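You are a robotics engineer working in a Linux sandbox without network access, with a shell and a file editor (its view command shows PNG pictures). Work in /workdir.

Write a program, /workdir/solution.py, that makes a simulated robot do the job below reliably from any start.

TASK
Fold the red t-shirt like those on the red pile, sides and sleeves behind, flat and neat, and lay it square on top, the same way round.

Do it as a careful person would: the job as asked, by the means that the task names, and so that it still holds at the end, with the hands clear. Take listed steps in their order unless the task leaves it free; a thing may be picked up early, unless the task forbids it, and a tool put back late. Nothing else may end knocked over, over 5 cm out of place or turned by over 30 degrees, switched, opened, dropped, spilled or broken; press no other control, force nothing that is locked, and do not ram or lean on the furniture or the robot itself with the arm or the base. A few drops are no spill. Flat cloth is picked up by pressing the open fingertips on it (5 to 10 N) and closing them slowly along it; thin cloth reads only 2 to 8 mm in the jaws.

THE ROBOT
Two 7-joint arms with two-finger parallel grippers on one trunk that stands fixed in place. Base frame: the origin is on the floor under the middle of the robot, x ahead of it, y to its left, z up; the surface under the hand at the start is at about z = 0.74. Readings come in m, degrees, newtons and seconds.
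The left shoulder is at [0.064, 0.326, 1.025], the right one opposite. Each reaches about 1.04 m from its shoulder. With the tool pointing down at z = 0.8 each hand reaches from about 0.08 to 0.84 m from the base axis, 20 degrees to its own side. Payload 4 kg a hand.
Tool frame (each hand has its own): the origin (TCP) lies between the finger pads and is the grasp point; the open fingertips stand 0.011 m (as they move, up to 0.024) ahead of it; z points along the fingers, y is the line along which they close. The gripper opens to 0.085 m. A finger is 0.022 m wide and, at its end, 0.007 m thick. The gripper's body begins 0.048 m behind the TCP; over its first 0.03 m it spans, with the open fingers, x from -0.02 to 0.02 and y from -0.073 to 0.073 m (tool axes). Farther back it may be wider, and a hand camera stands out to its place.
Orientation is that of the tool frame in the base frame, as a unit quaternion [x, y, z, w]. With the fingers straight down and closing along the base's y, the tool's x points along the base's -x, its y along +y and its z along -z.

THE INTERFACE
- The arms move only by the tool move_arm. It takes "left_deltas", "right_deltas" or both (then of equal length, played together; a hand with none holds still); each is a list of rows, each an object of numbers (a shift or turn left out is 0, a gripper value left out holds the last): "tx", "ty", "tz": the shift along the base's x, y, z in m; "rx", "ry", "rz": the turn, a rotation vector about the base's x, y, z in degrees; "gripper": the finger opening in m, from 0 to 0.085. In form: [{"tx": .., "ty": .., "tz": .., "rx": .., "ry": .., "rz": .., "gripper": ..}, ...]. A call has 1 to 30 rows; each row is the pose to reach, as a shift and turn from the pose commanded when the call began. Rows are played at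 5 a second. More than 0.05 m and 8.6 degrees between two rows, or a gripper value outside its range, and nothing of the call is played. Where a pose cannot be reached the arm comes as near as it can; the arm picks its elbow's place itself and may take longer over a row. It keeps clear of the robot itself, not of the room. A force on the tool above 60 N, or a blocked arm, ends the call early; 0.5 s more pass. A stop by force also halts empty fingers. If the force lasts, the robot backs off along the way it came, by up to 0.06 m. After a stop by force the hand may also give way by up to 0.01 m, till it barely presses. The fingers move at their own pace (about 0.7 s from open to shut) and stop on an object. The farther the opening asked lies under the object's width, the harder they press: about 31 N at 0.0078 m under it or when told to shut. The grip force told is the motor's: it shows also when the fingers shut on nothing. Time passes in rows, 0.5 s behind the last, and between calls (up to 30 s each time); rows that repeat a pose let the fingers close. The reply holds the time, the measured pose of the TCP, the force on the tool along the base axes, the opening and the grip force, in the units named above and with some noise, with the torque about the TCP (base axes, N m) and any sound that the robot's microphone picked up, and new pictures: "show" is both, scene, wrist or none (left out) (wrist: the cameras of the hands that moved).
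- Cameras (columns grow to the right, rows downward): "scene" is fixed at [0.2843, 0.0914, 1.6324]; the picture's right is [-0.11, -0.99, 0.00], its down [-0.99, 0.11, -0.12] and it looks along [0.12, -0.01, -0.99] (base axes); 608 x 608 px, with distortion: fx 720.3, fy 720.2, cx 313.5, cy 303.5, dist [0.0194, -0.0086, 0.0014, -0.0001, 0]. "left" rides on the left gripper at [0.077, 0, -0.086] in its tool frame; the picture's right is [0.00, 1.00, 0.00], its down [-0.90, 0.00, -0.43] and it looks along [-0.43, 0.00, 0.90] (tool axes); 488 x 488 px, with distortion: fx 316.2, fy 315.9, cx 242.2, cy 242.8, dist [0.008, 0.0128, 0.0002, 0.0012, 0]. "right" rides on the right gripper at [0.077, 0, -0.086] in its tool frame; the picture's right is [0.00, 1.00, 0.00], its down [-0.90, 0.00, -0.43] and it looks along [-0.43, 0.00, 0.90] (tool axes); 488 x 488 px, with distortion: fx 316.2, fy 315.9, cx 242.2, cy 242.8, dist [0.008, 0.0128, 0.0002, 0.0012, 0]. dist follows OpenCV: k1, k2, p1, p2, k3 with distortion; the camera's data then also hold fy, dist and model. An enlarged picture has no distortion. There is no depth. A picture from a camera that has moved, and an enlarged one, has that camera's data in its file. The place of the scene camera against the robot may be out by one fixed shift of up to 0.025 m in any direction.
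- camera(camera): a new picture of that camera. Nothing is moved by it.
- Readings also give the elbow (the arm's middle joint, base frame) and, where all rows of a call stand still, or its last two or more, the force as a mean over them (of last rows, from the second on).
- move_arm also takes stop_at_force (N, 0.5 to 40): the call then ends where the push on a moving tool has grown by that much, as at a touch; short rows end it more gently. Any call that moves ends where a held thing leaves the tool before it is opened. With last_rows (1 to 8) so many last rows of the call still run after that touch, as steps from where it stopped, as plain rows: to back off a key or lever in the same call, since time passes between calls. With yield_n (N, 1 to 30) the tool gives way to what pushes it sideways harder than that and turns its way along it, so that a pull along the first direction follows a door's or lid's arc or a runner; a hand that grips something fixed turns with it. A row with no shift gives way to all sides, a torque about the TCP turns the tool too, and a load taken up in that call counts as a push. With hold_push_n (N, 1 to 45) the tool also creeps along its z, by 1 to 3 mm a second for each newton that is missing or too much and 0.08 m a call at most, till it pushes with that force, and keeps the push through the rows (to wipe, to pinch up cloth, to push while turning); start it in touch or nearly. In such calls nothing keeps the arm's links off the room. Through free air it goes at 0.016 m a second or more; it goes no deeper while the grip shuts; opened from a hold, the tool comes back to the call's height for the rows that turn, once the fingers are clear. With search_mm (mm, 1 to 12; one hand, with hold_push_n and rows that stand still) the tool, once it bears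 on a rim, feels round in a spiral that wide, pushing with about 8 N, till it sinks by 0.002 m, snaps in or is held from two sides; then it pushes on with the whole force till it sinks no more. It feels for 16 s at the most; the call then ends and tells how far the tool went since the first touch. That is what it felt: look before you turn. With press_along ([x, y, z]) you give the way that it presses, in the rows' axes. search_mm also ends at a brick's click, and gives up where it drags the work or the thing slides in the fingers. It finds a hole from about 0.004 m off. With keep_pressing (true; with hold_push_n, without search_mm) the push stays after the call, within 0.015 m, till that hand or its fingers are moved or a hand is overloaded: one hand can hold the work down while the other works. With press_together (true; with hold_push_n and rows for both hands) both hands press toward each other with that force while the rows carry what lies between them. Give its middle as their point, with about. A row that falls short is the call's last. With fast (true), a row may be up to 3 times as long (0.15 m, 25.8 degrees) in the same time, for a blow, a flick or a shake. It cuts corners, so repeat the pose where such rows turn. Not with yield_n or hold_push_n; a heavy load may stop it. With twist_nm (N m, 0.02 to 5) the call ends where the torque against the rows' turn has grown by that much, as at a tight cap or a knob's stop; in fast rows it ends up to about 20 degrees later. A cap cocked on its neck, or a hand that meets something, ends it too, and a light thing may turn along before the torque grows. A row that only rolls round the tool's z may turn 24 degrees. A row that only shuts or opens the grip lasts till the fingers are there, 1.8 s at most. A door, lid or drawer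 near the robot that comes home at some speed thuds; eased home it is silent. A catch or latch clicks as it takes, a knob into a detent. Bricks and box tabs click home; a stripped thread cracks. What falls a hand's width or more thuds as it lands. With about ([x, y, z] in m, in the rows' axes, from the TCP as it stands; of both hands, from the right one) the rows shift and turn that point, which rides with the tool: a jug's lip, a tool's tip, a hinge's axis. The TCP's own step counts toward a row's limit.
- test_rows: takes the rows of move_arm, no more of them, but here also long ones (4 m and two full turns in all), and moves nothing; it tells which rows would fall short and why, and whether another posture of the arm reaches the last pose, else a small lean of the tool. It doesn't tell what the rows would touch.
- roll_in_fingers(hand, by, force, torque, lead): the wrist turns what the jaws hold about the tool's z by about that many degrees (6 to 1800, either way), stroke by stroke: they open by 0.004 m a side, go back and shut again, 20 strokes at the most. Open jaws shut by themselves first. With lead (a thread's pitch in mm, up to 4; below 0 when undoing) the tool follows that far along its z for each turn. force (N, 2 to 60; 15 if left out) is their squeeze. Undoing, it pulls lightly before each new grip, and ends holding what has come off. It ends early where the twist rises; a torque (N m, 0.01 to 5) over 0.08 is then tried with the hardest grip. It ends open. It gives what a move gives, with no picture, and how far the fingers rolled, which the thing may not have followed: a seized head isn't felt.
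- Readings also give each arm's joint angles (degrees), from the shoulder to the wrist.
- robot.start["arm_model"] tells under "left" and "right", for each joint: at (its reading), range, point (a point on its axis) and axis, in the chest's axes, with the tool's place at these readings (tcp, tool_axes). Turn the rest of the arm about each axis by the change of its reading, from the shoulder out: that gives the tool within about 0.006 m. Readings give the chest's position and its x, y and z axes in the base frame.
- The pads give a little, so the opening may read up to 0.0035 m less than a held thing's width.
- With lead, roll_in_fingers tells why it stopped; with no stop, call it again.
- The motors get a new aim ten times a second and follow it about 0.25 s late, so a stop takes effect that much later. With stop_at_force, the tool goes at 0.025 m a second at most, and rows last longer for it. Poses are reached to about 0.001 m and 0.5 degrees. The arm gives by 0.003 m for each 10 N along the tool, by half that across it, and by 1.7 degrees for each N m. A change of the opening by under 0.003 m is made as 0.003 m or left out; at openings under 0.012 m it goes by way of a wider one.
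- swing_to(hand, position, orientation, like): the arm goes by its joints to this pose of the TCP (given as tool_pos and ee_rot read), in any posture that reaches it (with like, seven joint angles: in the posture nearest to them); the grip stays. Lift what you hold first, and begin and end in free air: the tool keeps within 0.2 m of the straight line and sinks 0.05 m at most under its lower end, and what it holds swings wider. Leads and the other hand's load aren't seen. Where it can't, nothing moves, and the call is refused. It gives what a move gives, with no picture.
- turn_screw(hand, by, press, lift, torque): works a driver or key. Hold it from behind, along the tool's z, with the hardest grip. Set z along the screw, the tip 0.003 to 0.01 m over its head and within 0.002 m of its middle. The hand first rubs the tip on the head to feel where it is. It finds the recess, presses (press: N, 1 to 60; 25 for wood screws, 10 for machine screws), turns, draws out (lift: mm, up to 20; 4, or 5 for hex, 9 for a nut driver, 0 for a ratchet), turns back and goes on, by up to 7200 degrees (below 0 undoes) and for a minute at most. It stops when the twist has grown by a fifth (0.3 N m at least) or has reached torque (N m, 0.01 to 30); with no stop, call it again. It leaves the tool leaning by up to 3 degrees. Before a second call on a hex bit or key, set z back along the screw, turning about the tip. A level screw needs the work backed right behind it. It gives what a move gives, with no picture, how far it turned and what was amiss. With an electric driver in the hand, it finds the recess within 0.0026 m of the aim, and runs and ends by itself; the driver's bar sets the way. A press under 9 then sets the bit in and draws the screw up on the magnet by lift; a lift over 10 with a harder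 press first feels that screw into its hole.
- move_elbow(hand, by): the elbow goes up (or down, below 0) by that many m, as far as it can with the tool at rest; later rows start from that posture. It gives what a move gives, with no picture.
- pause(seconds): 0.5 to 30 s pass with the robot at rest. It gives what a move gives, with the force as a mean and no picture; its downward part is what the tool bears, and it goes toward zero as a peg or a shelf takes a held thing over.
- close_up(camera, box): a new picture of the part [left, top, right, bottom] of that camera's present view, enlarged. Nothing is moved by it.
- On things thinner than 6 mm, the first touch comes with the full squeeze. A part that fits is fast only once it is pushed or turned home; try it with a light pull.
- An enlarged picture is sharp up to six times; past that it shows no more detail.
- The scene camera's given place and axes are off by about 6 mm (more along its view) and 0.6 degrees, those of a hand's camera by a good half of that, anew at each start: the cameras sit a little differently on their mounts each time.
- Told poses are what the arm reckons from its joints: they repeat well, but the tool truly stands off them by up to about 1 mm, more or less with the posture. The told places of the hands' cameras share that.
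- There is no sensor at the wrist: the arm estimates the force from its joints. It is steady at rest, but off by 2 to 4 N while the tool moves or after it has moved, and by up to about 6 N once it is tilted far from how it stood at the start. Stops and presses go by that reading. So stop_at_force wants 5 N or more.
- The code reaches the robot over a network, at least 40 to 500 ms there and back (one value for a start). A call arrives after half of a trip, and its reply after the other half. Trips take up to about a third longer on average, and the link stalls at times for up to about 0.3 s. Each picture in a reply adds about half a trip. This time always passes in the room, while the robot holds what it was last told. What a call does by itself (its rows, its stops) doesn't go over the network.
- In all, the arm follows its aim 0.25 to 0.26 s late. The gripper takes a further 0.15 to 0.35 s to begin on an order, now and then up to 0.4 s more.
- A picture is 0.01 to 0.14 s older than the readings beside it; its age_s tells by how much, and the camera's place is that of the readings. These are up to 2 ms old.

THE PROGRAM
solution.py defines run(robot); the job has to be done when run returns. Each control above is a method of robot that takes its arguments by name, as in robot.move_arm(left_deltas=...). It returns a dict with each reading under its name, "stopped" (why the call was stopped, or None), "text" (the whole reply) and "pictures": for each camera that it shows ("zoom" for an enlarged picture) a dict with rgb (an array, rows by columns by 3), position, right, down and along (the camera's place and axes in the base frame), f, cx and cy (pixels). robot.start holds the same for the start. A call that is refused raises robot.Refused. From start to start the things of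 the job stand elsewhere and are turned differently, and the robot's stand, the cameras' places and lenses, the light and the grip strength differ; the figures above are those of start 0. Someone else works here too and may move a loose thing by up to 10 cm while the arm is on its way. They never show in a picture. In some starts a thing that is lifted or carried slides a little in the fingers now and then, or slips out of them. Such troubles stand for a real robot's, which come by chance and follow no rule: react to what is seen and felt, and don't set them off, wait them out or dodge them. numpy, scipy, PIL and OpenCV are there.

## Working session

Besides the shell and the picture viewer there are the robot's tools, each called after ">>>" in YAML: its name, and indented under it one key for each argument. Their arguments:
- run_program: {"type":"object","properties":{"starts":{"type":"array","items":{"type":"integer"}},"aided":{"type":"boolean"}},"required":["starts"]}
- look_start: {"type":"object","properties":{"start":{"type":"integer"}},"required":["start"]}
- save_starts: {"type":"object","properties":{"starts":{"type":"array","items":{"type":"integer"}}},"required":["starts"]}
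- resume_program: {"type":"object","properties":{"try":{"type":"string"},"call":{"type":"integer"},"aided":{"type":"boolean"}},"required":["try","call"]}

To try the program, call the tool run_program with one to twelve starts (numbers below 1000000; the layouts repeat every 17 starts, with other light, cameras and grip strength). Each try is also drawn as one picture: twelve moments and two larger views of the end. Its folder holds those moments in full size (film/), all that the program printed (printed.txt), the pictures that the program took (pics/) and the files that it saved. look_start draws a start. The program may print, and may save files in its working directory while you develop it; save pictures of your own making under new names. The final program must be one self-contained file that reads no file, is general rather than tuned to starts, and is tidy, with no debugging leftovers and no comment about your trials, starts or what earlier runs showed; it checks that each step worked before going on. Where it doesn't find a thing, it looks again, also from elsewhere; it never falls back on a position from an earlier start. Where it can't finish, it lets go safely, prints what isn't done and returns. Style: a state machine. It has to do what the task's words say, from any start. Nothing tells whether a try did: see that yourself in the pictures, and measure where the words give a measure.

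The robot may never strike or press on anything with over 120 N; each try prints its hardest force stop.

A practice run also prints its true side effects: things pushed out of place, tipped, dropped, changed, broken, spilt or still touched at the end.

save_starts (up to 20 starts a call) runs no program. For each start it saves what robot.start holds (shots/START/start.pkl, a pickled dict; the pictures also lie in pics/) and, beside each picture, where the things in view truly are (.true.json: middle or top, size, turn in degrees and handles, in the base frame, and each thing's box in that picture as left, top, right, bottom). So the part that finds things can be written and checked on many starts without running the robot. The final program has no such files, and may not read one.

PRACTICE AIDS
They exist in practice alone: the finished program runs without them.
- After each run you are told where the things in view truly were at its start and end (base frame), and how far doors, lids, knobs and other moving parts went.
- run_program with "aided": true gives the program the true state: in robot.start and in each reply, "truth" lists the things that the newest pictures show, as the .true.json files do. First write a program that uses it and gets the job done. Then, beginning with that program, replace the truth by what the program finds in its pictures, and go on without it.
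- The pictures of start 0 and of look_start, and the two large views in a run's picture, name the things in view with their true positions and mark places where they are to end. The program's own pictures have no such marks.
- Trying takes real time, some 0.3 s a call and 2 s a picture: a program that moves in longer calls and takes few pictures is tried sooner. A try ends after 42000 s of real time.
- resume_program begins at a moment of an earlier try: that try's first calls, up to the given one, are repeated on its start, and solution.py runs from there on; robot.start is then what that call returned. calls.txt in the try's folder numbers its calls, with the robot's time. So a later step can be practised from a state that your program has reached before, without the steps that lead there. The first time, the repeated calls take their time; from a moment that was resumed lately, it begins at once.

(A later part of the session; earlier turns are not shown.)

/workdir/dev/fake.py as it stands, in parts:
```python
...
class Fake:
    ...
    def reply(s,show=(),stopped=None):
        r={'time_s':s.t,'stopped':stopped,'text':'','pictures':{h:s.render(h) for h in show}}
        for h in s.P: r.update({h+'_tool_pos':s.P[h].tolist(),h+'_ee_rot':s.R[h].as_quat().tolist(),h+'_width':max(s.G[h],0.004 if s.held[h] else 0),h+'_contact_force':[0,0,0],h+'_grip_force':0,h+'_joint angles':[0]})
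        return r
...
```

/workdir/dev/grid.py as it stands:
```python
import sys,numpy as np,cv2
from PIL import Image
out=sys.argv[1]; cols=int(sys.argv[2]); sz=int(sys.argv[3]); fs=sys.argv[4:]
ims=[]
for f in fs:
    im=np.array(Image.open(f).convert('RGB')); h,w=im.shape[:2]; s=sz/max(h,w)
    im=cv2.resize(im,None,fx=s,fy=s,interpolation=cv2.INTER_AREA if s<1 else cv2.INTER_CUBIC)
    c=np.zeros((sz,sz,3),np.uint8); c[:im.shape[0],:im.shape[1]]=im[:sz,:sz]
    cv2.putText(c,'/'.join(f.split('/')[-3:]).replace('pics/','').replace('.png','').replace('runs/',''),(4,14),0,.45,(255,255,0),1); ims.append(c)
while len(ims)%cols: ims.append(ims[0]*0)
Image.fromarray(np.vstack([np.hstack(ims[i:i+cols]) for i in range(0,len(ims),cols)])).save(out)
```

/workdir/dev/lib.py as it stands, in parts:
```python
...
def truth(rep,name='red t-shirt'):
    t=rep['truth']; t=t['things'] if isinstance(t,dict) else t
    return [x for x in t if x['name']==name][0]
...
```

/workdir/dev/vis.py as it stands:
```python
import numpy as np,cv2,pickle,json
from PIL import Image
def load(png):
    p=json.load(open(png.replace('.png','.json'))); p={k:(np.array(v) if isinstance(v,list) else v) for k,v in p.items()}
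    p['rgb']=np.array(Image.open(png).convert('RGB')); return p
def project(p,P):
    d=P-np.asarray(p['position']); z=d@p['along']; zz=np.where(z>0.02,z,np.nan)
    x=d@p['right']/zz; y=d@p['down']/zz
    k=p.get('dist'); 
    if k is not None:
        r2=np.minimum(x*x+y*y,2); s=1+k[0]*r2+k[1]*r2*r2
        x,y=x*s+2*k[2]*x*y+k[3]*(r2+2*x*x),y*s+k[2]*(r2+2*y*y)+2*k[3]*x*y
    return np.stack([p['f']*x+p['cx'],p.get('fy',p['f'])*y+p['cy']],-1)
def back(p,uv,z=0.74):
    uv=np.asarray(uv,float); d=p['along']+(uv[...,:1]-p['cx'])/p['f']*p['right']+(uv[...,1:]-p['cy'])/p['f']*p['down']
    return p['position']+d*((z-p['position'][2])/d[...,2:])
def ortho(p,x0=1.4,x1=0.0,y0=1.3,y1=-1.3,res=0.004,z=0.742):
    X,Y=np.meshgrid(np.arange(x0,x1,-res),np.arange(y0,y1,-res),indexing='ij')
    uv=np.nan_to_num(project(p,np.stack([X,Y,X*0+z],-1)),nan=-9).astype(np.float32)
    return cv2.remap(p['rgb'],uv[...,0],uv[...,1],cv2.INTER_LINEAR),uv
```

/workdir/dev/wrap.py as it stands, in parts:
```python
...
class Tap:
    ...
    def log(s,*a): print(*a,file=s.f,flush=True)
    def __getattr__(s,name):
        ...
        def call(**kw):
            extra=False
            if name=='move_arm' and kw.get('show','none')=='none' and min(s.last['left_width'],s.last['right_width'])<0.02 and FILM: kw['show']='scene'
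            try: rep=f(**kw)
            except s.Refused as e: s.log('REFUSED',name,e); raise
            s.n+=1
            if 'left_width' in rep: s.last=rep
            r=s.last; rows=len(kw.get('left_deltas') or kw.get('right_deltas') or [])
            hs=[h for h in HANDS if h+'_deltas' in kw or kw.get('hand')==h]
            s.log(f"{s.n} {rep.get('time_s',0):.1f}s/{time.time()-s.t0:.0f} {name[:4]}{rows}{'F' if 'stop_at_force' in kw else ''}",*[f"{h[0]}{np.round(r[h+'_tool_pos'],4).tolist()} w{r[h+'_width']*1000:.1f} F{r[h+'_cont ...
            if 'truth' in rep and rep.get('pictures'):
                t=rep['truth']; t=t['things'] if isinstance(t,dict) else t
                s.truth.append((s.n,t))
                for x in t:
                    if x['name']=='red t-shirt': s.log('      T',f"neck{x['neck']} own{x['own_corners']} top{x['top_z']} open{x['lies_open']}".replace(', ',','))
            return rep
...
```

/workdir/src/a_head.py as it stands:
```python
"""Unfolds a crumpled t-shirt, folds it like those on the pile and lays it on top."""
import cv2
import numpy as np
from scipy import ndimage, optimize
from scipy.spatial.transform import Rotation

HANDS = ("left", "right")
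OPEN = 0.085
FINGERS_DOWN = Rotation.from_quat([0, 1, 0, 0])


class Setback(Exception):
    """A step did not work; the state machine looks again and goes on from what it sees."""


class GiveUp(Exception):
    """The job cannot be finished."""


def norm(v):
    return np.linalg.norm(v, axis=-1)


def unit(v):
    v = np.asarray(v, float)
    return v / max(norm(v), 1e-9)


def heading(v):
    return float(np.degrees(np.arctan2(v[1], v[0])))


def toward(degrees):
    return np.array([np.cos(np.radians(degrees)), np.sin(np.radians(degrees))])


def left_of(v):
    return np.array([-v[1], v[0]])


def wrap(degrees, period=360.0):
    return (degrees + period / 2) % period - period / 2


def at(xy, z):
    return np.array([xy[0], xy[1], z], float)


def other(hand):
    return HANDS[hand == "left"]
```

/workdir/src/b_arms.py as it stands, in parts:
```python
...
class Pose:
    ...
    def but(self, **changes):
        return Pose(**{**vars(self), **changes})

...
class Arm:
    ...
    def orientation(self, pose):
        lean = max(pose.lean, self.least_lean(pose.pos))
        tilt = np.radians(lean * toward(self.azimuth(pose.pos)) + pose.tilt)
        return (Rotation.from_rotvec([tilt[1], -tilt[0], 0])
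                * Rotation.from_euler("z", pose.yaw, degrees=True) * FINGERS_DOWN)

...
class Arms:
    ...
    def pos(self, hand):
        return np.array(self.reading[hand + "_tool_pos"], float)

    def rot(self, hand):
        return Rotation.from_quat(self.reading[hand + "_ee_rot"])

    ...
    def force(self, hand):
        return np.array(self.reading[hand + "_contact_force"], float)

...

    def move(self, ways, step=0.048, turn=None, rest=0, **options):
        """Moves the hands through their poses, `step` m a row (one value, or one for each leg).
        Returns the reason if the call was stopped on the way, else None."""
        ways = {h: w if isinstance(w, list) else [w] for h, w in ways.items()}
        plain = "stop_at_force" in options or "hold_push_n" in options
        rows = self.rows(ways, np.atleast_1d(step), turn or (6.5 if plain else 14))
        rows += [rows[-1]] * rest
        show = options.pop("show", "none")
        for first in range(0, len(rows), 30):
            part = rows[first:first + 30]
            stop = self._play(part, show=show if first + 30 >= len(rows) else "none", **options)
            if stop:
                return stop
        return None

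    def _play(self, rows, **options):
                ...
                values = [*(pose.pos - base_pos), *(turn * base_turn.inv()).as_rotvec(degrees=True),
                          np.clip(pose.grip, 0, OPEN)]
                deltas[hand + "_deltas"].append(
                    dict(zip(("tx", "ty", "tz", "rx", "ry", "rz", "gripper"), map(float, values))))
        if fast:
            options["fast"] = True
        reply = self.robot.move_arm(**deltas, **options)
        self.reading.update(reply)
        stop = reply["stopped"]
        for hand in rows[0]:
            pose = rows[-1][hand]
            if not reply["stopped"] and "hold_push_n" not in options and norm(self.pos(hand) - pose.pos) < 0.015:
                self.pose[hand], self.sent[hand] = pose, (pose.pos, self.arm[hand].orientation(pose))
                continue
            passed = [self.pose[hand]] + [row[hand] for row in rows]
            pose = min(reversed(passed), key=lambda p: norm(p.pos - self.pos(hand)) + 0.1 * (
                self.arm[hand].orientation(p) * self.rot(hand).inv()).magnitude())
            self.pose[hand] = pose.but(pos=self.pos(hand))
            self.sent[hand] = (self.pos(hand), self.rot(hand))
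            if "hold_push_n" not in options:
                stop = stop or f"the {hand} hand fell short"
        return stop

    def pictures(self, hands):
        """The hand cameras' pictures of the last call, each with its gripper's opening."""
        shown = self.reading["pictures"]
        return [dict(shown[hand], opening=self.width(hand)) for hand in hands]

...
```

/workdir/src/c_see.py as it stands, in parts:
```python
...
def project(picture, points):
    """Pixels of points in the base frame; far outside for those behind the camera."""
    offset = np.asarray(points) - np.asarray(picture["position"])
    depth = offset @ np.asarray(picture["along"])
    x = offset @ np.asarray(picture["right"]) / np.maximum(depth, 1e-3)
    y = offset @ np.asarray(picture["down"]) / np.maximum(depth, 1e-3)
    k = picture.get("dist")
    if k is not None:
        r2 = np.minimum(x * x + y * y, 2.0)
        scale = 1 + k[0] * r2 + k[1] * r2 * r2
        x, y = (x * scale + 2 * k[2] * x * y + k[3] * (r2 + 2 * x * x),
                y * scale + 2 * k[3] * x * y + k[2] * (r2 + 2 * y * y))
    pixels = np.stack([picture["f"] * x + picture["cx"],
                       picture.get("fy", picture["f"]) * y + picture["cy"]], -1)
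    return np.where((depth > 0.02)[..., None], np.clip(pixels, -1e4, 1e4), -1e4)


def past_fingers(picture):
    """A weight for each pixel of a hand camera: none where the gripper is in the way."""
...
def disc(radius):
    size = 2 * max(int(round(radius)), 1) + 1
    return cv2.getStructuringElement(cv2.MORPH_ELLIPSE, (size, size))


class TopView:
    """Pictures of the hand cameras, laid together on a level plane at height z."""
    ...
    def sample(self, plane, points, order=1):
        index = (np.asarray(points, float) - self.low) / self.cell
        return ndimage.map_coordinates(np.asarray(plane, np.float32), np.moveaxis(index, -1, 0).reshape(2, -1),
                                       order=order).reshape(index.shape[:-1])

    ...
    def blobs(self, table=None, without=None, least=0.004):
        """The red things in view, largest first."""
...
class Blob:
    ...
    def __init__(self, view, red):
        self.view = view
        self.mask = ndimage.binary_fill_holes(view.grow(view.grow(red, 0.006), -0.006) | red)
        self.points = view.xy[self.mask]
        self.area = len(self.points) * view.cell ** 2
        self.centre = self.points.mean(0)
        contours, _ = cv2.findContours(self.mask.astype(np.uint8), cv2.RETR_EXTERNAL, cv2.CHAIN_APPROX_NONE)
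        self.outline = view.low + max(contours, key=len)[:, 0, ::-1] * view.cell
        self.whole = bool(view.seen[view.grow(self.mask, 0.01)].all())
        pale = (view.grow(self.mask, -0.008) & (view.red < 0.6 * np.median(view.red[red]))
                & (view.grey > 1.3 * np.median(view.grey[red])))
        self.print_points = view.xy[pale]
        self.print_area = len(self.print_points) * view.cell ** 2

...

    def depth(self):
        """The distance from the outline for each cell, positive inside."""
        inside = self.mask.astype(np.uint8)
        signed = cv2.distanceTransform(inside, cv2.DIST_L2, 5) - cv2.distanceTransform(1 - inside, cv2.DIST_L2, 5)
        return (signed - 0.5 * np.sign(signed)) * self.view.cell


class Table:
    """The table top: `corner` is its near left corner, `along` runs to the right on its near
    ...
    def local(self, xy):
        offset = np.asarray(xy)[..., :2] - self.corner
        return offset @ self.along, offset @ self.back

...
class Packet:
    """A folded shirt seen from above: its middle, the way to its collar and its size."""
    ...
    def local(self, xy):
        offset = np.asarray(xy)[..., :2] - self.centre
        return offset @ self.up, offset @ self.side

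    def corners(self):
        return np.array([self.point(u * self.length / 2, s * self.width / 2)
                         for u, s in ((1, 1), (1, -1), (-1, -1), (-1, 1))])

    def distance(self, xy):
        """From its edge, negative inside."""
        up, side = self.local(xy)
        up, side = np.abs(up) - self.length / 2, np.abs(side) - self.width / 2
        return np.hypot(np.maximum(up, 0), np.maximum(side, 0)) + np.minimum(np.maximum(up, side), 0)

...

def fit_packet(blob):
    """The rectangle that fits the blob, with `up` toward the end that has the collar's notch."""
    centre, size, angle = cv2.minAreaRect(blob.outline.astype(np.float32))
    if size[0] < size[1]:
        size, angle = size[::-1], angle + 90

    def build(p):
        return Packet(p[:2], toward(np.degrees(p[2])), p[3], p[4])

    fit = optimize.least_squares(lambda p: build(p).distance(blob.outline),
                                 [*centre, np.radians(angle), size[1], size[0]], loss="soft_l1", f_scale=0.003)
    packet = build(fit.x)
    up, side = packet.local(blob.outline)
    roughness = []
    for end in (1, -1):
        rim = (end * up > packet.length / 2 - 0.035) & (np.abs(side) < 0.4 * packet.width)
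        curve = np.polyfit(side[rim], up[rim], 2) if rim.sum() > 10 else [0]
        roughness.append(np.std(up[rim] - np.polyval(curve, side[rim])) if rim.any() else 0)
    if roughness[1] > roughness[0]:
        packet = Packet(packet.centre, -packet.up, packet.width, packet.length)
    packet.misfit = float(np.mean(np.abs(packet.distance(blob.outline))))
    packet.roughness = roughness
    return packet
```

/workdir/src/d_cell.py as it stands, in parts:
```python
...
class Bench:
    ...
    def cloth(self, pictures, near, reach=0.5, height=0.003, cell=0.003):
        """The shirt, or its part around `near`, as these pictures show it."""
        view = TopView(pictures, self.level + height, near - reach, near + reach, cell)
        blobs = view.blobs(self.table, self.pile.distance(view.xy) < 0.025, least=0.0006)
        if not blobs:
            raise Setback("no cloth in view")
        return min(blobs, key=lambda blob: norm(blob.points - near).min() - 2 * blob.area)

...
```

View /workdir/dev/g.png

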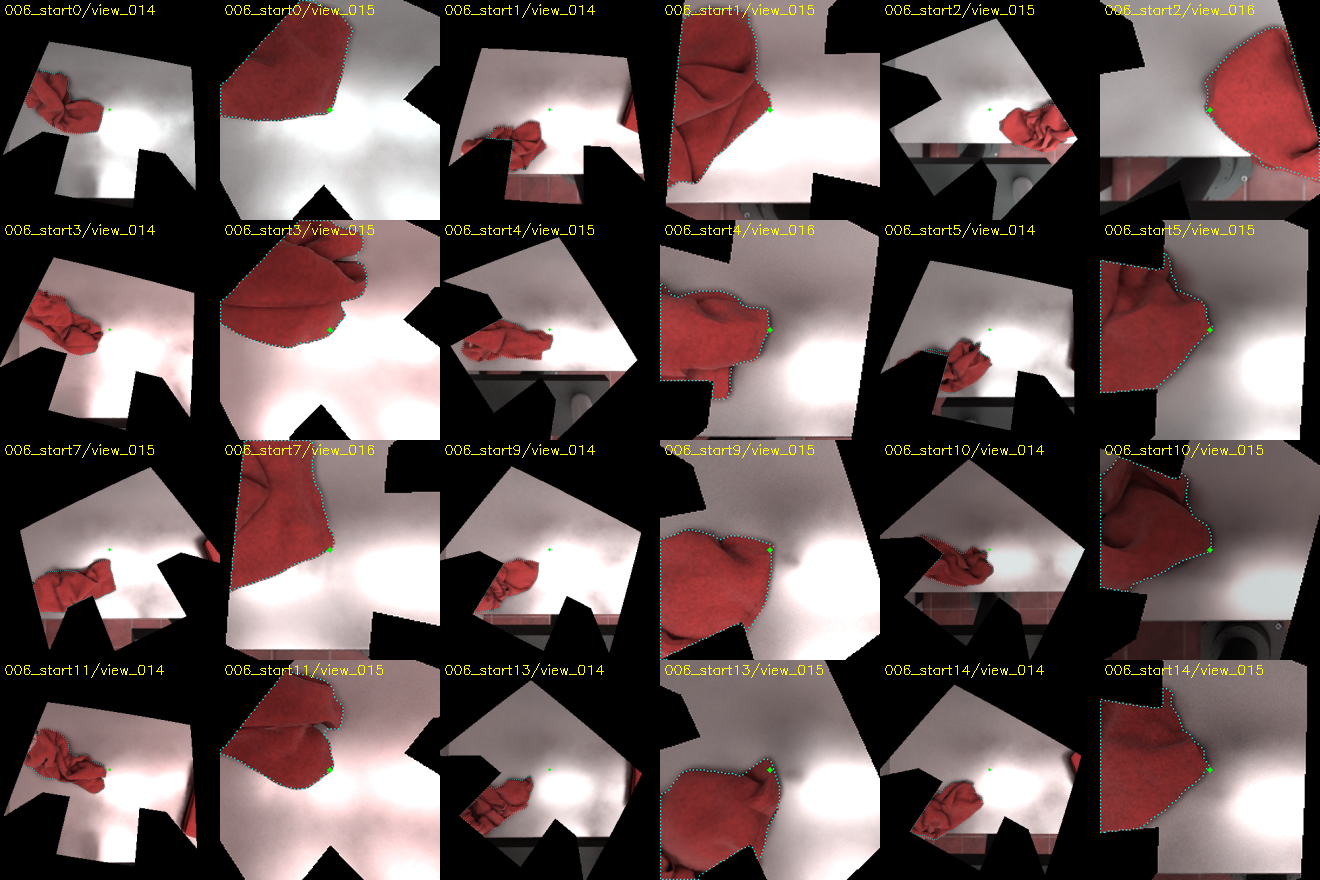

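```bash
cd /workdir; for s in 0 5 9 13 14 10; do echo "== $s"; grep -v "^ " runs/006_start$s/log.txt | tail -4 | cut -c1-330; done; for s in 9 13; do echo == $s; sed -n '/== take_sleeve/,$p' runs/006_start$s/log.txt | grep -E "^      T|pinch" | cut -c1-150 | uniq; done
python3 dev/grid.py dev/g.png 6 220 $(for s in 9 13 0 3 5; do ls runs/006_start$s/view_* | sed -n 4,7p; done) $(ls runs/006_start{10,14}/view_* | sed -n '4,5p;9,10p')
```

```text
== 0
37 99.4s/4186 move26F r[0.2655,-0.1909,1.5263] w2.4 F[-0.5,9.6,-3.5] g30 J[33,-17,1,40,-2,105,-1] stopped in row 8 (right hand): the force on the tool changed by as muc
38 100.2s/4221 move1 l[0.2667,0.4012,1.4219] w5.3 F[0.2,-3.4,2.0] g25 J[-6,-22,3,58,7,107,-6] r[0.2677,-0.1702,1.5316] w2.4 F[0.9,5.8,-2.3] g30 J[34,-14,0,36,-2,106,1] 
39 105.7s/4446 move24 l[0.84,0.3958,0.7805] w5.3 F[1.1,-1.5,2.0] g25 J[-5,74,6,28,-9,66,4] r[0.931,-0.1689,0.7826] w2.4 F[-1.8,5.7,0.4] g30 J[12,78,7,25,-8,44,4] 
SETBACK the left hand fell short
== 5
36 111.9s/4482 move14 l[0.2692,0.1533,1.4212] w4.3 F[0.4,-6.5,2.1] g29 J[9,-15,-11,54,-14,107,10] r[0.2648,-0.4177,1.5292] w4.3 F[-0.1,10.0,-2.3] g28 J[14,-18,-3,40,32,111,-15] 
37 112.8s/4521 move1 l[0.2689,0.1695,1.4221] w4.9 F[1.2,-16.5,3.0] g29 J[8,-17,-8,55,-15,106,10] r[0.266,-0.4338,1.529] w5.1 F[-0.9,19.3,-4.4] g29 J[13,-17,-2,38,33,112,-15] 
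38 118.4s/4704 move24 l[0.8432,0.1599,0.7831] w4.9 F[2.0,-9.6,2.6] g28 J[10,75,-9,26,8,63,-2] r[0.9289,-0.4343,0.7802] w4.3 F[-2.3,10.8,0.1] g29 J[-2,78,29,27,-35,48,10] 
SETBACK the left hand fell short
== 9
== lay_flat
35 108.7s/4479 move2 r[0.6009,0.2245,0.8468] w4.0 F[0.0,-0.6,-0.9] g22 J[45,70,-3,24,2,74,-17] 
36 113.0s/4618 move16 l[0.2658,0.2664,1.4239] w6.4 F[-1.0,-19.2,4.7] g23 J[5,-23,-1,59,-7,106,2] r[0.2557,-0.236,1.519] w3.5 F[0.1,21.6,-7.4] g22 J[24,-20,-2,41,1,107,-5] stopped in row 16 (right hand): the arm was blocked; the commanded pos
SETBACK stopped in row 16 (right hand): the arm was blocked; the commanded pose is now the measured one
== 13
35 115.0s/4379 move2 r[0.5165,0.1735,0.8472] w3.6 F[-0.9,-1.5,-0.3] g9 J[49,62,4,40,-3,78,-54] 
36 118.7s/4499 move15 l[0.2694,0.278,1.4222] w5.1 F[-0.5,-18.9,2.1] g30 J[15,-22,0,59,1,106,-3] r[0.2663,-0.2839,1.5263] w2.4 F[-2.5,20.9,-8.1] g30 J[32,-20,-4,42,18,107,-9] 
37 120.1s/4533 move1 l[0.2682,0.2876,1.4244] w5.1 F[-0.1,-16.5,3.0] g30 J[14,-23,0,59,1,105,-5] r[0.2594,-0.2719,1.5217] w2.4 F[-0.5,14.8,-6.4] g30 J[29,-20,-5,42,16,108,-10] stopped in row 1 (right hand): the arm was blocked; the commanded pose
SETBACK stopped in row 1 (right hand): the arm was blocked; the commanded pose is now the measured one
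== 14
== take_sleeve
26 82.5s/3545 move2 r[0.4382,0.2203,0.8432] w4.0 F[-1.4,0.9,-0.4] g26 J[48,62,-23,44,21,76,14] 
27 85.7s/3689 move13 l[0.4023,0.4568,1.3822] w7.3 F[-0.6,-28.2,1.8] g41 J[-14,-1,8,48,-2,106,0] r[0.399,-0.2746,1.3803] w5.3 F[-2.3,28.5,-1.3] g30 J[3,-3,-4,51,-2,106,1] 
SETBACK the left hand fell short
== 10
== take_sleeve
26 82.3s/3300 move2 r[0.4163,0.1713,0.8454] w3.2 F[1.8,-0.4,-0.6] g7 J[49,52,-13,63,12,66,32] 
27 85.7s/3481 move13 l[0.4555,0.4071,1.3803] w6.5 F[3.4,0.2,-2.6] g13 J[-18,5,-8,42,2,106,0] r[0.4589,-0.3528,1.3796] w0.0 F[-0.4,-1.0,-0.6] g22 J[8,3,13,44,-2,106,1] stopped in row 13 (right hand): the held thing left the tool; the comm
SETBACK the cloth slipped out of the right hand
== 9
      T neck[0.407,0.206,0.79] own[[0.468,0.408,1.225],[0.455,0.436,0.829],[0.446,0.196,0.741],[0.439,0.27,0.795]] top1.237 open0.13
      T neck[0.387,-0.329,1.31] own[[0.372,0.385,1.372],[0.323,0.156,1.034],[0.345,-0.273,1.138],[0.403,-0.028,1.101]] top1.38 open0.13
      T neck[0.782,-0.303,0.751] own[[0.79,0.351,0.977],[0.602,0.171,0.742],[0.702,-0.249,0.767],[0.744,-0.003,0.741]] top0.987 open0.24
      T neck[0.787,-0.205,0.742] own[[0.789,0.355,0.976],[0.585,0.23,0.742],[0.699,-0.176,0.766],[0.734,0.067,0.741]] top0.986 open0.25
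      T neck[0.787,-0.205,0.742] own[[0.789,0.355,0.977],[0.585,0.23,0.742],[0.699,-0.176,0.766],[0.734,0.067,0.741]] top0.987 open0.25
      T neck[0.787,-0.205,0.742] own[[0.789,0.355,0.976],[0.585,0.23,0.742],[0.699,-0.176,0.766],[0.734,0.067,0.741]] top0.986 open0.25
   pinch right [0.599 0.222] [84.6] {'opening': 0.045, 'press': 0.002, 'pace': 0.009}
      T neck[0.787,-0.205,0.742] own[[0.789,0.355,0.976],[0.585,0.23,0.742],[0.699,-0.176,0.766],[0.734,0.067,0.741]] top0.986 open0.25
      T neck[0.787,-0.205,0.742] own[[0.789,0.355,0.976],[0.591,0.222,0.741],[0.699,-0.176,0.766],[0.734,0.067,0.741]] top0.987 open0.25
      T neck[0.787,-0.205,0.742] own[[0.789,0.355,0.976],[0.591,0.221,0.819],[0.699,-0.175,0.766],[0.732,0.068,0.741]] top0.986 open0.25
      T neck[0.249,-0.049,0.84] own[[0.283,0.262,1.414],[0.267,-0.192,1.484],[0.343,-0.164,0.954],[0.305,0.221,0.911]] top1.516 open0.11
== 13
      T neck[0.414,0.188,0.741] own[[0.473,0.358,1.222],[0.478,0.354,0.822],[0.402,0.083,0.827],[0.296,0.277,0.741]] top1.233 open0.13
      T neck[0.332,-0.217,1.062] own[[0.36,0.368,1.373],[0.375,0.067,1.109],[0.32,-0.391,1.359],[0.334,0.123,0.929]] top1.384 open0.13
      T neck[0.619,-0.204,0.742] own[[0.776,0.333,0.973],[0.705,0.095,0.741],[0.733,-0.367,0.805],[0.524,0.135,0.741]] top0.984 open0.34
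      T neck[0.636,-0.151,0.742] own[[0.775,0.334,0.973],[0.694,0.155,0.741],[0.751,-0.275,0.766],[0.499,0.176,0.741]] top0.983 open0.35
   pinch right [0.517 0.174] [82.1] {'opening': 0.035, 'press': 0.002, 'pace': 0.012}
      T neck[0.636,-0.151,0.742] own[[0.775,0.334,0.973],[0.694,0.155,0.741],[0.751,-0.275,0.766],[0.499,0.175,0.741]] top0.983 open0.35
      T neck[0.636,-0.151,0.742] own[[0.775,0.334,0.973],[0.694,0.155,0.741],[0.751,-0.275,0.766],[0.499,0.162,0.742]] top0.983 open0.35
      T neck[0.633,-0.144,0.742] own[[0.775,0.334,0.973],[0.688,0.156,0.741],[0.751,-0.274,0.766],[0.504,0.174,0.789]] top0.983 open0.34
      T neck[0.262,-0.215,1.18] own[[0.305,0.278,1.422],[0.268,0.226,1.008],[0.239,-0.114,0.896],[0.263,-0.292,1.467]] top1.528 open0.11
      T neck[0.25,-0.207,1.177] own[[0.303,0.29,1.424],[0.295,0.241,1.01],[0.244,-0.083,0.892],[0.254,-0.28,1.464]] top1.523 open0.1
```

View /workdir/dev/g.png

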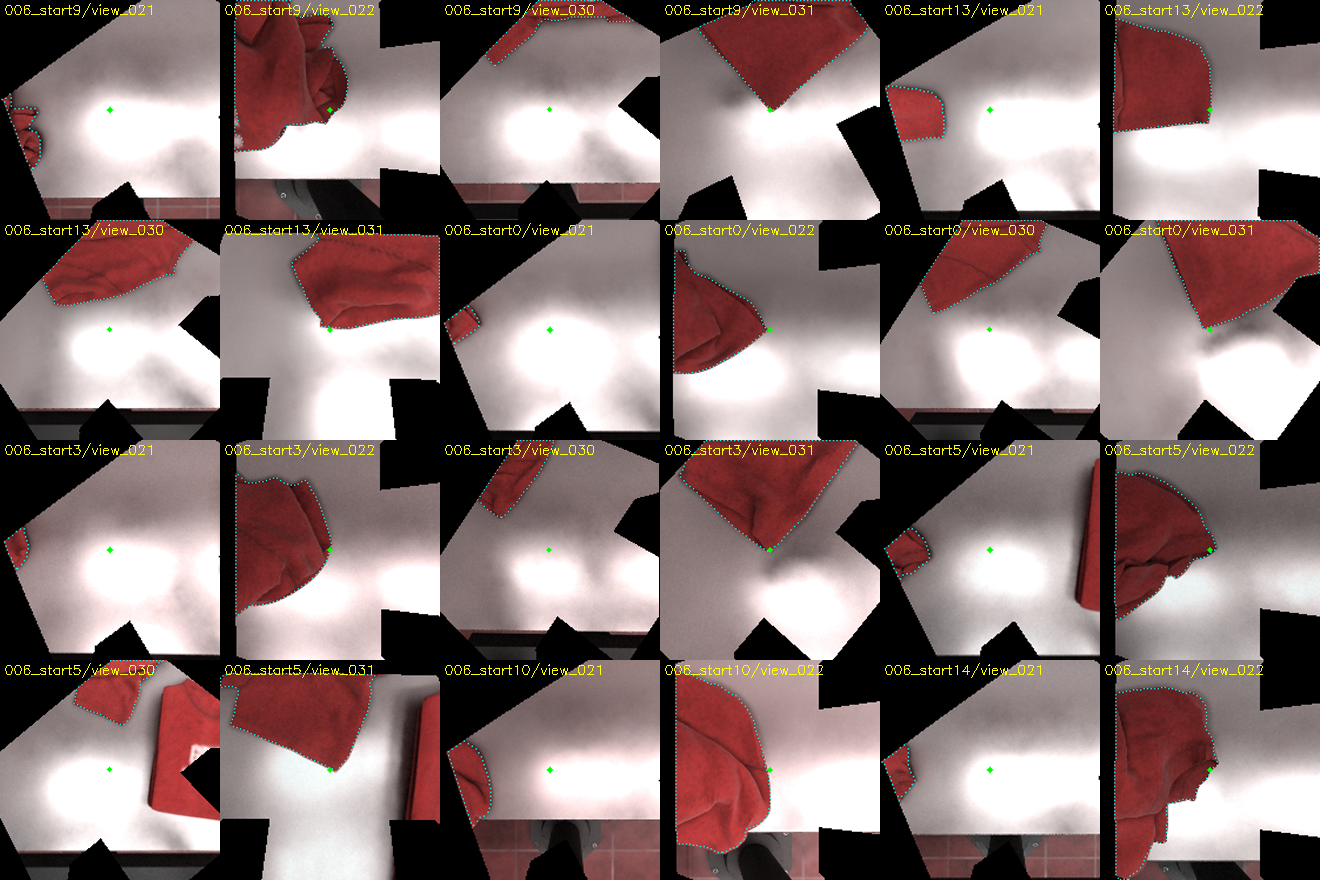

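```bash
cd /workdir; cat > dev/ortho.py <<'E'
import sys,pickle,glob,numpy as np,cv2
exec(open('/workdir/src/a_head.py').read()+open('/workdir/src/c_see.py').read())
sys.path.insert(0,'/workdir/dev')
from vis import load
def ortho(pics,c,half,cell,z,gain=1.6):
    hx,hy=(half,half) if np.isscalar(half) else half
    X,Y=np.meshgrid(np.arange(c[0]+hx,c[0]-hx,-cell),np.arange(c[1]+hy,c[1]-hy,-cell),indexing='ij'); P=np.dstack([X,Y,X*0+z]); acc=0; ws=0
    for p in pics:
        uv=project(p,P).astype(np.float32); w=cv2.remap(past_fingers(p).astype(np.float32),uv,None,cv2.INTER_LINEAR); ray=P-p['position']; w=(w*(ray[...,2]**2/norm(ray)**3)**2)**3
        acc=acc+cv2.remap(p['rgb'],uv,None,cv2.INTER_CUBIC)*w[...,None]; ws=ws+w
    im=np.ascontiguousarray(np.clip(acc/(ws[...,None]+1e-20)*gain,0,255).astype(np.uint8)[...,::-1])
    px=lambda q:(int(round((c[1]+hy-q[1])/cell)),int(round((c[0]+hx-q[0])/cell)))
    return im,px
def truth_at(run,n):
    out={}
    for k,t in pickle.load(open(f'{run}/truth.pkl','rb')):
        if k<=n:
            for x in t: out.setdefault(x['name'],{})[x['centre'][2]>0.76 if 'fold' in x['name'] else 0]=x
    return out
def mark(im,px,t):
    for nm,q in zip('H0 H1 S0 S1 N'.split(),t['own_corners']+[t['neck']]):
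        cv2.circle(im,px(q),3,(0,255,0),-1); cv2.putText(im,nm,px(q),0,0.45,(255,255,0),1)
E
python3 - <<'E'
exec(open('/workdir/dev/ortho.py').read())
r='runs/006_start4'
pics=pickle.load(open(r+'/look_043.pkl','rb'))[0]
a,px=ortho(pics,(0.68,-0.05),0.4,0.001,0.743); mark(a,px,truth_at(r,43)['red t-shirt'][0])
pics=pickle.load(open(r+'/look_007.pkl','rb'))[0]
b,px=ortho(pics,(0.41,-0.35),0.2,0.001,0.743); mark(b,px,truth_at(r,7)['red t-shirt'][0])
p=load(r+'/pics/006_right.png'); c,px=ortho([p],(0.491,-0.733),0.2,0.001,0.779)
for k,t in truth_at(r,7)['folded red t-shirt'].items():
    print(t); pk=Packet(t['centre'][:2],toward(t['yaw']+90),*t['size'][:2])
    if k: cv2.polylines(c,[np.array([px(q) for q in pk.corners()])],True,(0,255,0),1)
cv2.imwrite('dev/g.png',np.hstack([a[:800],np.vstack([b[:400,:400],c[:400,:400]])]))
E
```

```text
{'name': 'folded red t-shirt', 'centre': [0.491, -0.733, 0.769], 'size': [0.286, 0.372, 0.02], 'yaw': -97.0, 'tilt': 0, 'foot_top_z': [0.76, 0.779]}
{'name': 'folded red t-shirt', 'centre': [0.494, -0.744, 0.749], 'size': [0.286, 0.372, 0.02], 'yaw': -100.0, 'tilt': 0, 'foot_top_z': [0.736, 0.762]}
```

View /workdir/dev/g.png

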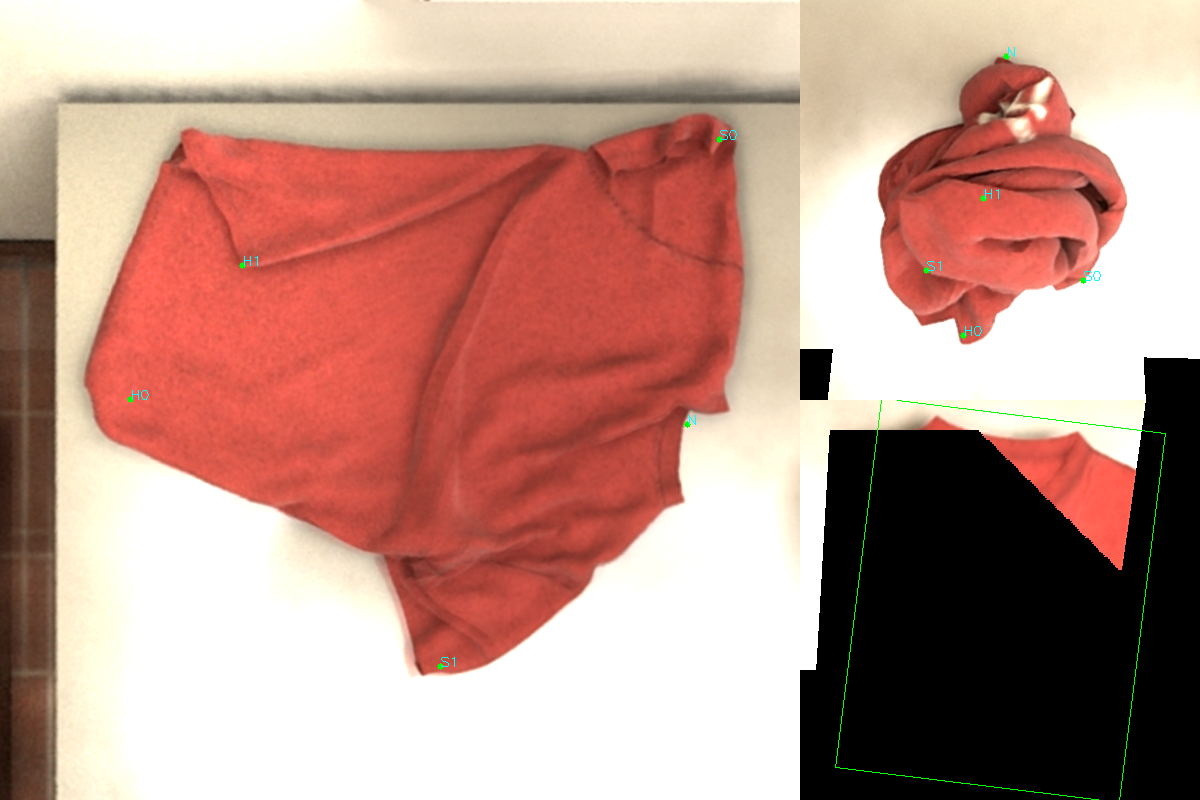

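```bash
cd /workdir; ls runs/006_start4/pics | grep png | head -20 | tr '\n' ' '; cat > dev/t_pile.py <<'E'
exec(open('/workdir/dev/ortho.py').read())
import re
T=[];PP={}
for s in (0,1,2,3,4,5,7,9,10,11,13,14):
    r=f'runs/006_start{s}'; log=open(r+'/log.txt').read(); l=[x for x in log.split('table')[0].split('\n') if ' r[' in x][-1]; n=int(l.split()[0]); pos=np.array(eval(re.search(r' r(\[.*?\])',l).group(1)))
    ps=[load(f) for f in sorted(glob.glob(r+'/pics/0[01]*_right.png'))]; p=min(ps,key=lambda p:norm(p['position']+0.115*p['along']*0-pos-[0.04,0,0.1]))
    t=truth_at(r,n)['folded red t-shirt']; PP[s]=(p,t)
    c,px=ortho([p],t[True]['centre'],0.22,0.0014,0.772)
    for k,x in t.items():
        pk=Packet(x['centre'][:2],toward(x['yaw']+90),*x['size'][:2]); cv2.polylines(c,[np.array([px(q) for q in pk.corners()])],True,(0,255,0) if k else (255,0,0),1)
    T.append(c[:314,:314])
pickle.dump(PP,open('dev/piles.pkl','wb'))
cv2.imwrite('dev/g.png',np.vstack([np.hstack(T[i:i+4]) for i in (0,4,8)]))
E
python3 dev/t_pile.py
```

```text
000_left.png 000_right.png 000_scene.png 005_left.png 005_right.png 006_left.png 006_right.png 007_right.png 008_left.png 008_right.png 010_left.png 010_right.png 016_scene.png 017_scene.png 018_scene.png 019_left.png 019_right.png 020_left.png 026_scene.png 027_scene.png 
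```

View /workdir/dev/g.png

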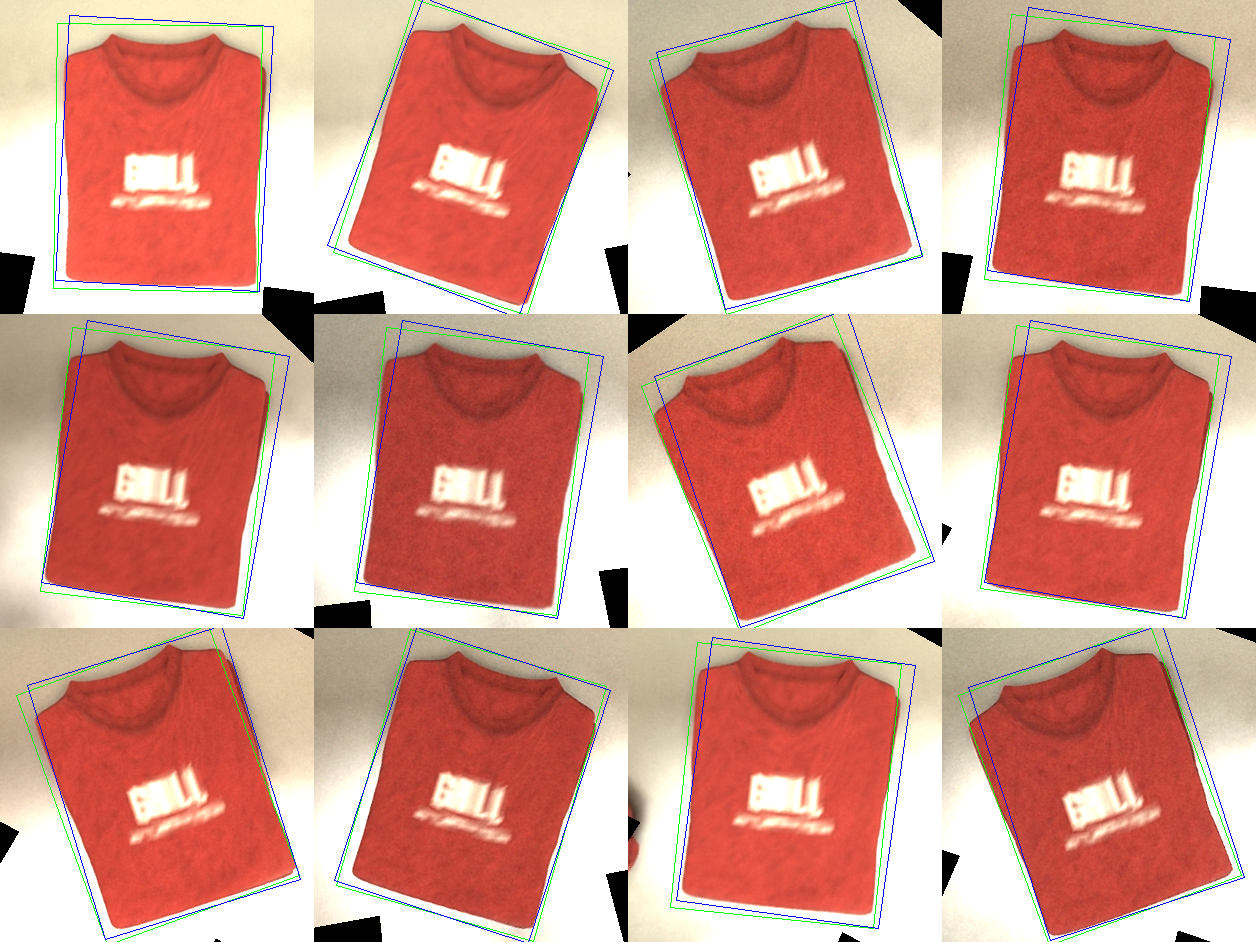

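```bash
cd /workdir; python3 - <<'E'
s=open('src/b_arms.py').read()
a=s.index('        stop = reply["stopped"]\n'); b=s.index('    def pictures(')
s=s[:a]+'''        stop = reply["stopped"]
        if not stop and any(norm(self.pos(hand) - pose.pos) > 0.035 for hand, pose in rows[-1].items()):
            stop = "a hand fell short"
        for hand, pose in rows[-1].items():
            if stop:
                turn = self.rot(hand).inv()
                pose = min([row[hand] for row in reversed(rows)] + [self.pose[hand]],
                           key=lambda p: norm(p.pos - self.pos(hand))
                           + 0.1 * (self.arm[hand].orientation(p) * turn).magnitude())
                pose = pose.but(pos=self.pos(hand))
            self.pose[hand] = pose
            loaded = norm(self.force(hand)) > 6 and not stop
            self.sent[hand] = ((pose.pos, self.arm[hand].orientation(pose)) if loaded
                               else (self.pos(hand), self.rot(hand)))
        return stop

'''+s[b:]
s=s.replace('''        plain = "stop_at_force" in options or "hold_push_n" in options
        rows = self.rows(ways, np.atleast_1d(step), turn or (6.5 if plain else 14))''','''        rows = self.rows(ways, np.atleast_1d(step), 6.5 if "stop_at_force" in options else turn)''').replace("step=0.048, turn=None,","step=0.048, turn=14,")
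open('src/b_arms.py','w').write(s)

s=open('src/c_see.py').read()
s=s.replace('''    def depth(self):
        """The distance from the outline for each cell, positive inside."""
        inside = self.mask.astype(np.uint8)
        signed = cv2.distanceTransform(inside, cv2.DIST_L2, 5) - cv2.distanceTransform(1 - inside, cv2.DIST_L2, 5)
        return (signed - 0.5 * np.sign(signed)) * self.view.cell
''','''    def sharpest(self):
        """The corner that stands out most."""
        size = 2 * int(0.03 / self.view.cell) + 1
        kernel = disc(size // 2).astype(np.float32)
        fill = self.view.sample(cv2.filter2D(self.mask.astype(np.float32), -1, kernel / kernel.sum()), self.outline)
        return self.outline[np.argmin(fill - 1.5 * norm(self.outline - self.centre))]

    def depth(self, points):
        """The distance of the points from the outline, positive inside."""
        index = np.clip((np.asarray(points) - self.view.low) / self.view.cell, 0, np.array(self.mask.shape) - 1.001)
        return self.view.sample(self.signed, self.view.low + index * self.view.cell)

    def edge(self, start, way):
        """Where a ray from inside leaves the cloth."""
        points = start + np.arange(0, 0.8, 0.001)[:, None] * way
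        inside = self.depth(points) > 0
        if not inside.any():
            raise Setback("the cloth is not where it was laid")
        first = inside.argmax()
        return points[first + np.append(inside[first:], False).argmin() - 1]
''')
s=s.replace('''        self.whole = bool(''','''        inside = self.mask.astype(np.uint8)
        signed = cv2.distanceTransform(inside, cv2.DIST_L2, 5) - cv2.distanceTransform(1 - inside, cv2.DIST_L2, 5)
        self.signed = (signed - 0.5 * np.sign(signed)) * view.cell
        self.whole = bool(''')
a=s.index('def fit_packet')
s=s[:a]+'''def fit_packet(blob, up=None):
    """The rectangle along the blob's sides and fold that ends at the collar's points. Unless
    `up` says roughly where the collar is, it is at the end whose edge is the more jagged."""
    centre, size, angle = cv2.minAreaRect(blob.outline.astype(np.float32))
    if (size[0] < size[1]) if up is None else abs(toward(angle) @ up) < 0.7:
        size, angle = size[::-1], angle + 90
    packet = Packet(centre, toward(angle), size[1], size[0])
    along, across = packet.local(blob.outline)
    roughness = []
    for end in (1, -1):
        rim = (end * along > packet.length / 2 - 0.045) & (np.abs(across) < 0.4 * packet.width)
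        curve = np.polyfit(across[rim], along[rim], 2) if rim.sum() > 10 else [0]
        roughness.append(np.std(along[rim] - np.polyval(curve, across[rim])) if rim.any() else 0)
    if roughness[1] > roughness[0] if up is None else packet.up @ up < 0:
        angle, along = angle + 180, -along
    body = blob.outline[along < packet.length / 2 - 0.06]

    def build(p):
        top = np.array(centre) + size[0] * toward(angle) / 2
        way = toward(p[0])
        return Packet(top + p[1] * left_of(way) - p[3] / 2 * way, way, p[2], p[3])

    packet = build(optimize.least_squares(lambda p: build(p).distance(body), [angle, 0, size[1], size[0]],
                                          loss="soft_l1", f_scale=0.003, x_scale=[100, 1, 1, 1]).x)
    along, across = packet.local(blob.outline)
    points = [along[(np.abs(sign * across - 0.07) < 0.05)].max(initial=0) for sign in (1, -1)]
    extra = np.mean(points) - packet.length / 2
    packet = Packet(packet.point(extra / 2, 0), packet.up, packet.width, packet.length + extra)
    packet.misfit = float(np.mean(np.abs(packet.distance(body))))
    return packet


class Side:
    """One half of the shirt's flat pattern, laid on the table. The pattern's axes run from
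    the middle of the hem out to the side and up to the collar."""

    HEM, SLEEVE, NECK = (0.23, 0.0), (0.345, 0.52), (0.072, 0.68)
    PRINT = (0.0, 0.475)
    CORNERS = np.array([(0.08, 0.0), HEM, (0.23, 0.41), (0.26, 0.395), SLEEVE, (0.21, 0.625), NECK, (0.0, 0.667)])
    RIM = np.concatenate([np.linspace(a, b, max(int(norm(b - a) / 0.018), 1), endpoint=False)
                          for a, b in zip(CORNERS, CORNERS[1:])])
    BODY = np.array([(out, up) for out in (-0.06, 0.02, 0.1, 0.18) for up in np.arange(0.05, 0.62, 0.09)])

    def __init__(self, origin, angle, mirror):
        self.origin, self.angle, self.mirror = np.array(origin), angle, mirror
        self.up = toward(angle)
        self.out = mirror * left_of(self.up)

    def point(self, place):
        return self.origin + np.asarray(place) @ np.array([self.out, self.up])

    def misfit(self, blob, shifts=np.zeros(2)):
        shifts = np.asarray(shifts)[..., None, :]
        rim = np.minimum(np.abs(blob.depth(self.point(self.RIM) + shifts)), 0.025)
        body = np.clip(-blob.depth(self.point(self.BODY) + shifts), 0, 0.025)
        return rim.mean(-1) + body.mean(-1)

    def refined(self, blob, around=None):
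        """Moved to fit the outline as a whole, or best around one place of the pattern."""
        pivot = np.array((0.2, 0.35) if around is None else around)
        weight = 1.0 if around is None else np.exp(-(norm(self.RIM - pivot) / 0.16) ** 2)

        def build(p):
            turned = Side((0, 0), self.angle + np.degrees(p[2] / 0.2), self.mirror)
            return Side(self.point(pivot) + p[:2] - turned.point(pivot), turned.angle, self.mirror)

        def residual(p):
            return np.append(weight * blob.depth(build(p).point(self.RIM)), 0.25 * p)

        return build(optimize.least_squares(residual, np.zeros(3), loss="cauchy", f_scale=0.008, diff_step=None,
                                            jac=lambda p: optimize.approx_fprime(p, residual, 0.001)).x)


def find_sides(blob):
    """The places where one side of the pattern fits the blob's outline, best first."""
    anchors = blob.outline[::max(int(0.012 / blob.view.cell), 1)]
    guesses = []
    for mirror in (1, -1):
        for angle in range(0, 360, 5):
            side = Side((0, 0), angle, mirror)
            shifts = np.concatenate([anchors - side.point(corner) for corner in (Side.HEM, Side.SLEEVE)])
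            misfit = side.misfit(blob, shifts)
            guesses.append((misfit.min(), Side(shifts[misfit.argmin()], angle, mirror)))
    sides = []
    for _, side in sorted(guesses, key=lambda guess: guess[0]):
        if len(sides) < 4 and all(s.mirror != side.mirror or s.up @ side.up < 0.9 for s in sides):
            sides.append(side.refined(blob))
    return sorted(sides, key=lambda side: side.misfit(blob))
'''
open('src/c_see.py','w').write(s)
E
cat > dev/t2.py <<'E'
exec(open('/workdir/dev/ortho.py').read())
import time
PP=pickle.load(open('dev/piles.pkl','rb')); T=[]
for s,(p,t) in PP.items():
    c=np.array(t[True]['centre'][:2]); tb=Table(np.array([0.1,2]),np.array([1.,0]),1.2)
    v=TopView([p],0.77,c-.3,c+.3,0.002); b=min(v.blobs(tb),key=lambda b:norm(b.centre-c)); k=fit_packet(b)
    print(s,np.round(k.local(c),3),round(heading(k.up)-90-t[True]['yaw'],1),round(k.width,3),round(k.length,3),round(k.misfit,4),end=' | ')
    r=f'runs/006_start{s}'; f=sorted(glob.glob(r+'/look_*'))[0]; pics,near,_,_=pickle.load(open(f,'rb'))
    v=TopView(pics,0.748,near-.25,near+.25,0.002); b=min(v.blobs(tb),key=lambda b:norm(b.centre-near)); q=b.sharpest(); tr=truth_at(r,int(f[-7:-4]))['red t-shirt'][0]
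    print(b.whole,round(fit_packet(b).misfit,4),norm(np.array(tr['own_corners'])[:,:2]-q).round(3))
for s,n in((4,43),(3,41),(1,41)):
    r=f'runs/006_start{s}'; pics,near,_,_=pickle.load(open(r+f'/look_{n:03d}.pkl','rb')); near=near+[0.1,0]
    v=TopView(pics,0.743,near-.55,near+.55,0.003); b=min(v.blobs(Table(np.array([0.25,2]),np.array([1.,0]),1.2)),key=lambda b:norm(b.centre-near)); t0=time.time(); S=find_sides(b); print(time.time()-t0,[round(x.misfit(b),4) for x in S])
    im,px=ortho(pics,near,0.44,0.002,0.743)
    for x,col in zip(S,((0,255,0),(255,0,0))): cv2.polylines(im,[np.array([px(q) for q in x.point(Side.CORNERS)])],False,col,1)
    T.append(im[:440,:440])
cv2.imwrite('dev/g.png',np.hstack(T))
E
python3 dev/t2.py
```

```text
0 [0.003 0.008] -0.4 0.268 0.35 0.0025 | True 0.0084 [0.006 0.141 0.129 0.08 ]
1 [-0.001  0.005] -0.5 0.269 0.351 0.0024 | True 0.0081 [0.006 0.137 0.126 0.078]
2 [-0.001  0.001] -0.7 0.271 0.353 0.0026 | True 0.0082 [0.005 0.142 0.131 0.08 ]
3 [0.003 0.003] -1.3 0.27 0.353 0.0025 | True 0.0089 [0.003 0.139 0.128 0.078]
4 [ 0.001 -0.002] -0.7 0.272 0.353 0.0026 | True 0.0084 [0.005 0.143 0.134 0.079]
5 [0.002 0.001] -0.2 0.268 0.351 0.0025 | True 0.0083 [0.004 0.138 0.127 0.078]
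7 [ 0.    -0.004] -0.4 0.27 0.352 0.0026 | True 0.0083 [0.007 0.143 0.128 0.083]
9 [ 0.003 -0.002] 0.1 0.275 0.358 0.0026 | True 0.009 [0.005 0.141 0.13  0.081]
10 [-0.001  0.011] -1.3 0.275 0.358 0.0026 | True 0.008 [0.006 0.135 0.126 0.076]
11 [-0.002  0.005] -0.2 0.267 0.349 0.0022 | True 0.0082 [0.007 0.14  0.126 0.081]
13 [-0.007  0.004] 0.1 0.271 0.353 0.0027 | True 0.009 [0.003 0.14  0.129 0.079]
14 [ 0.001 -0.001] -0.3 0.276 0.359 0.0027 | True 0.0089 [0.009 0.143 0.127 0.084]
0.2971048355102539 [np.float32(0.0096), np.float32(0.0139), np.float32(0.0147), np.float32(0.0159)]
0.26557326316833496 [np.float32(0.0197), np.float32(0.0206), np.float32(0.0216), np.float32(0.0223)]
0.28960442543029785 [np.float32(0.0166), np.float32(0.0188), np.float32(0.0211), np.float32(0.0215)]
```

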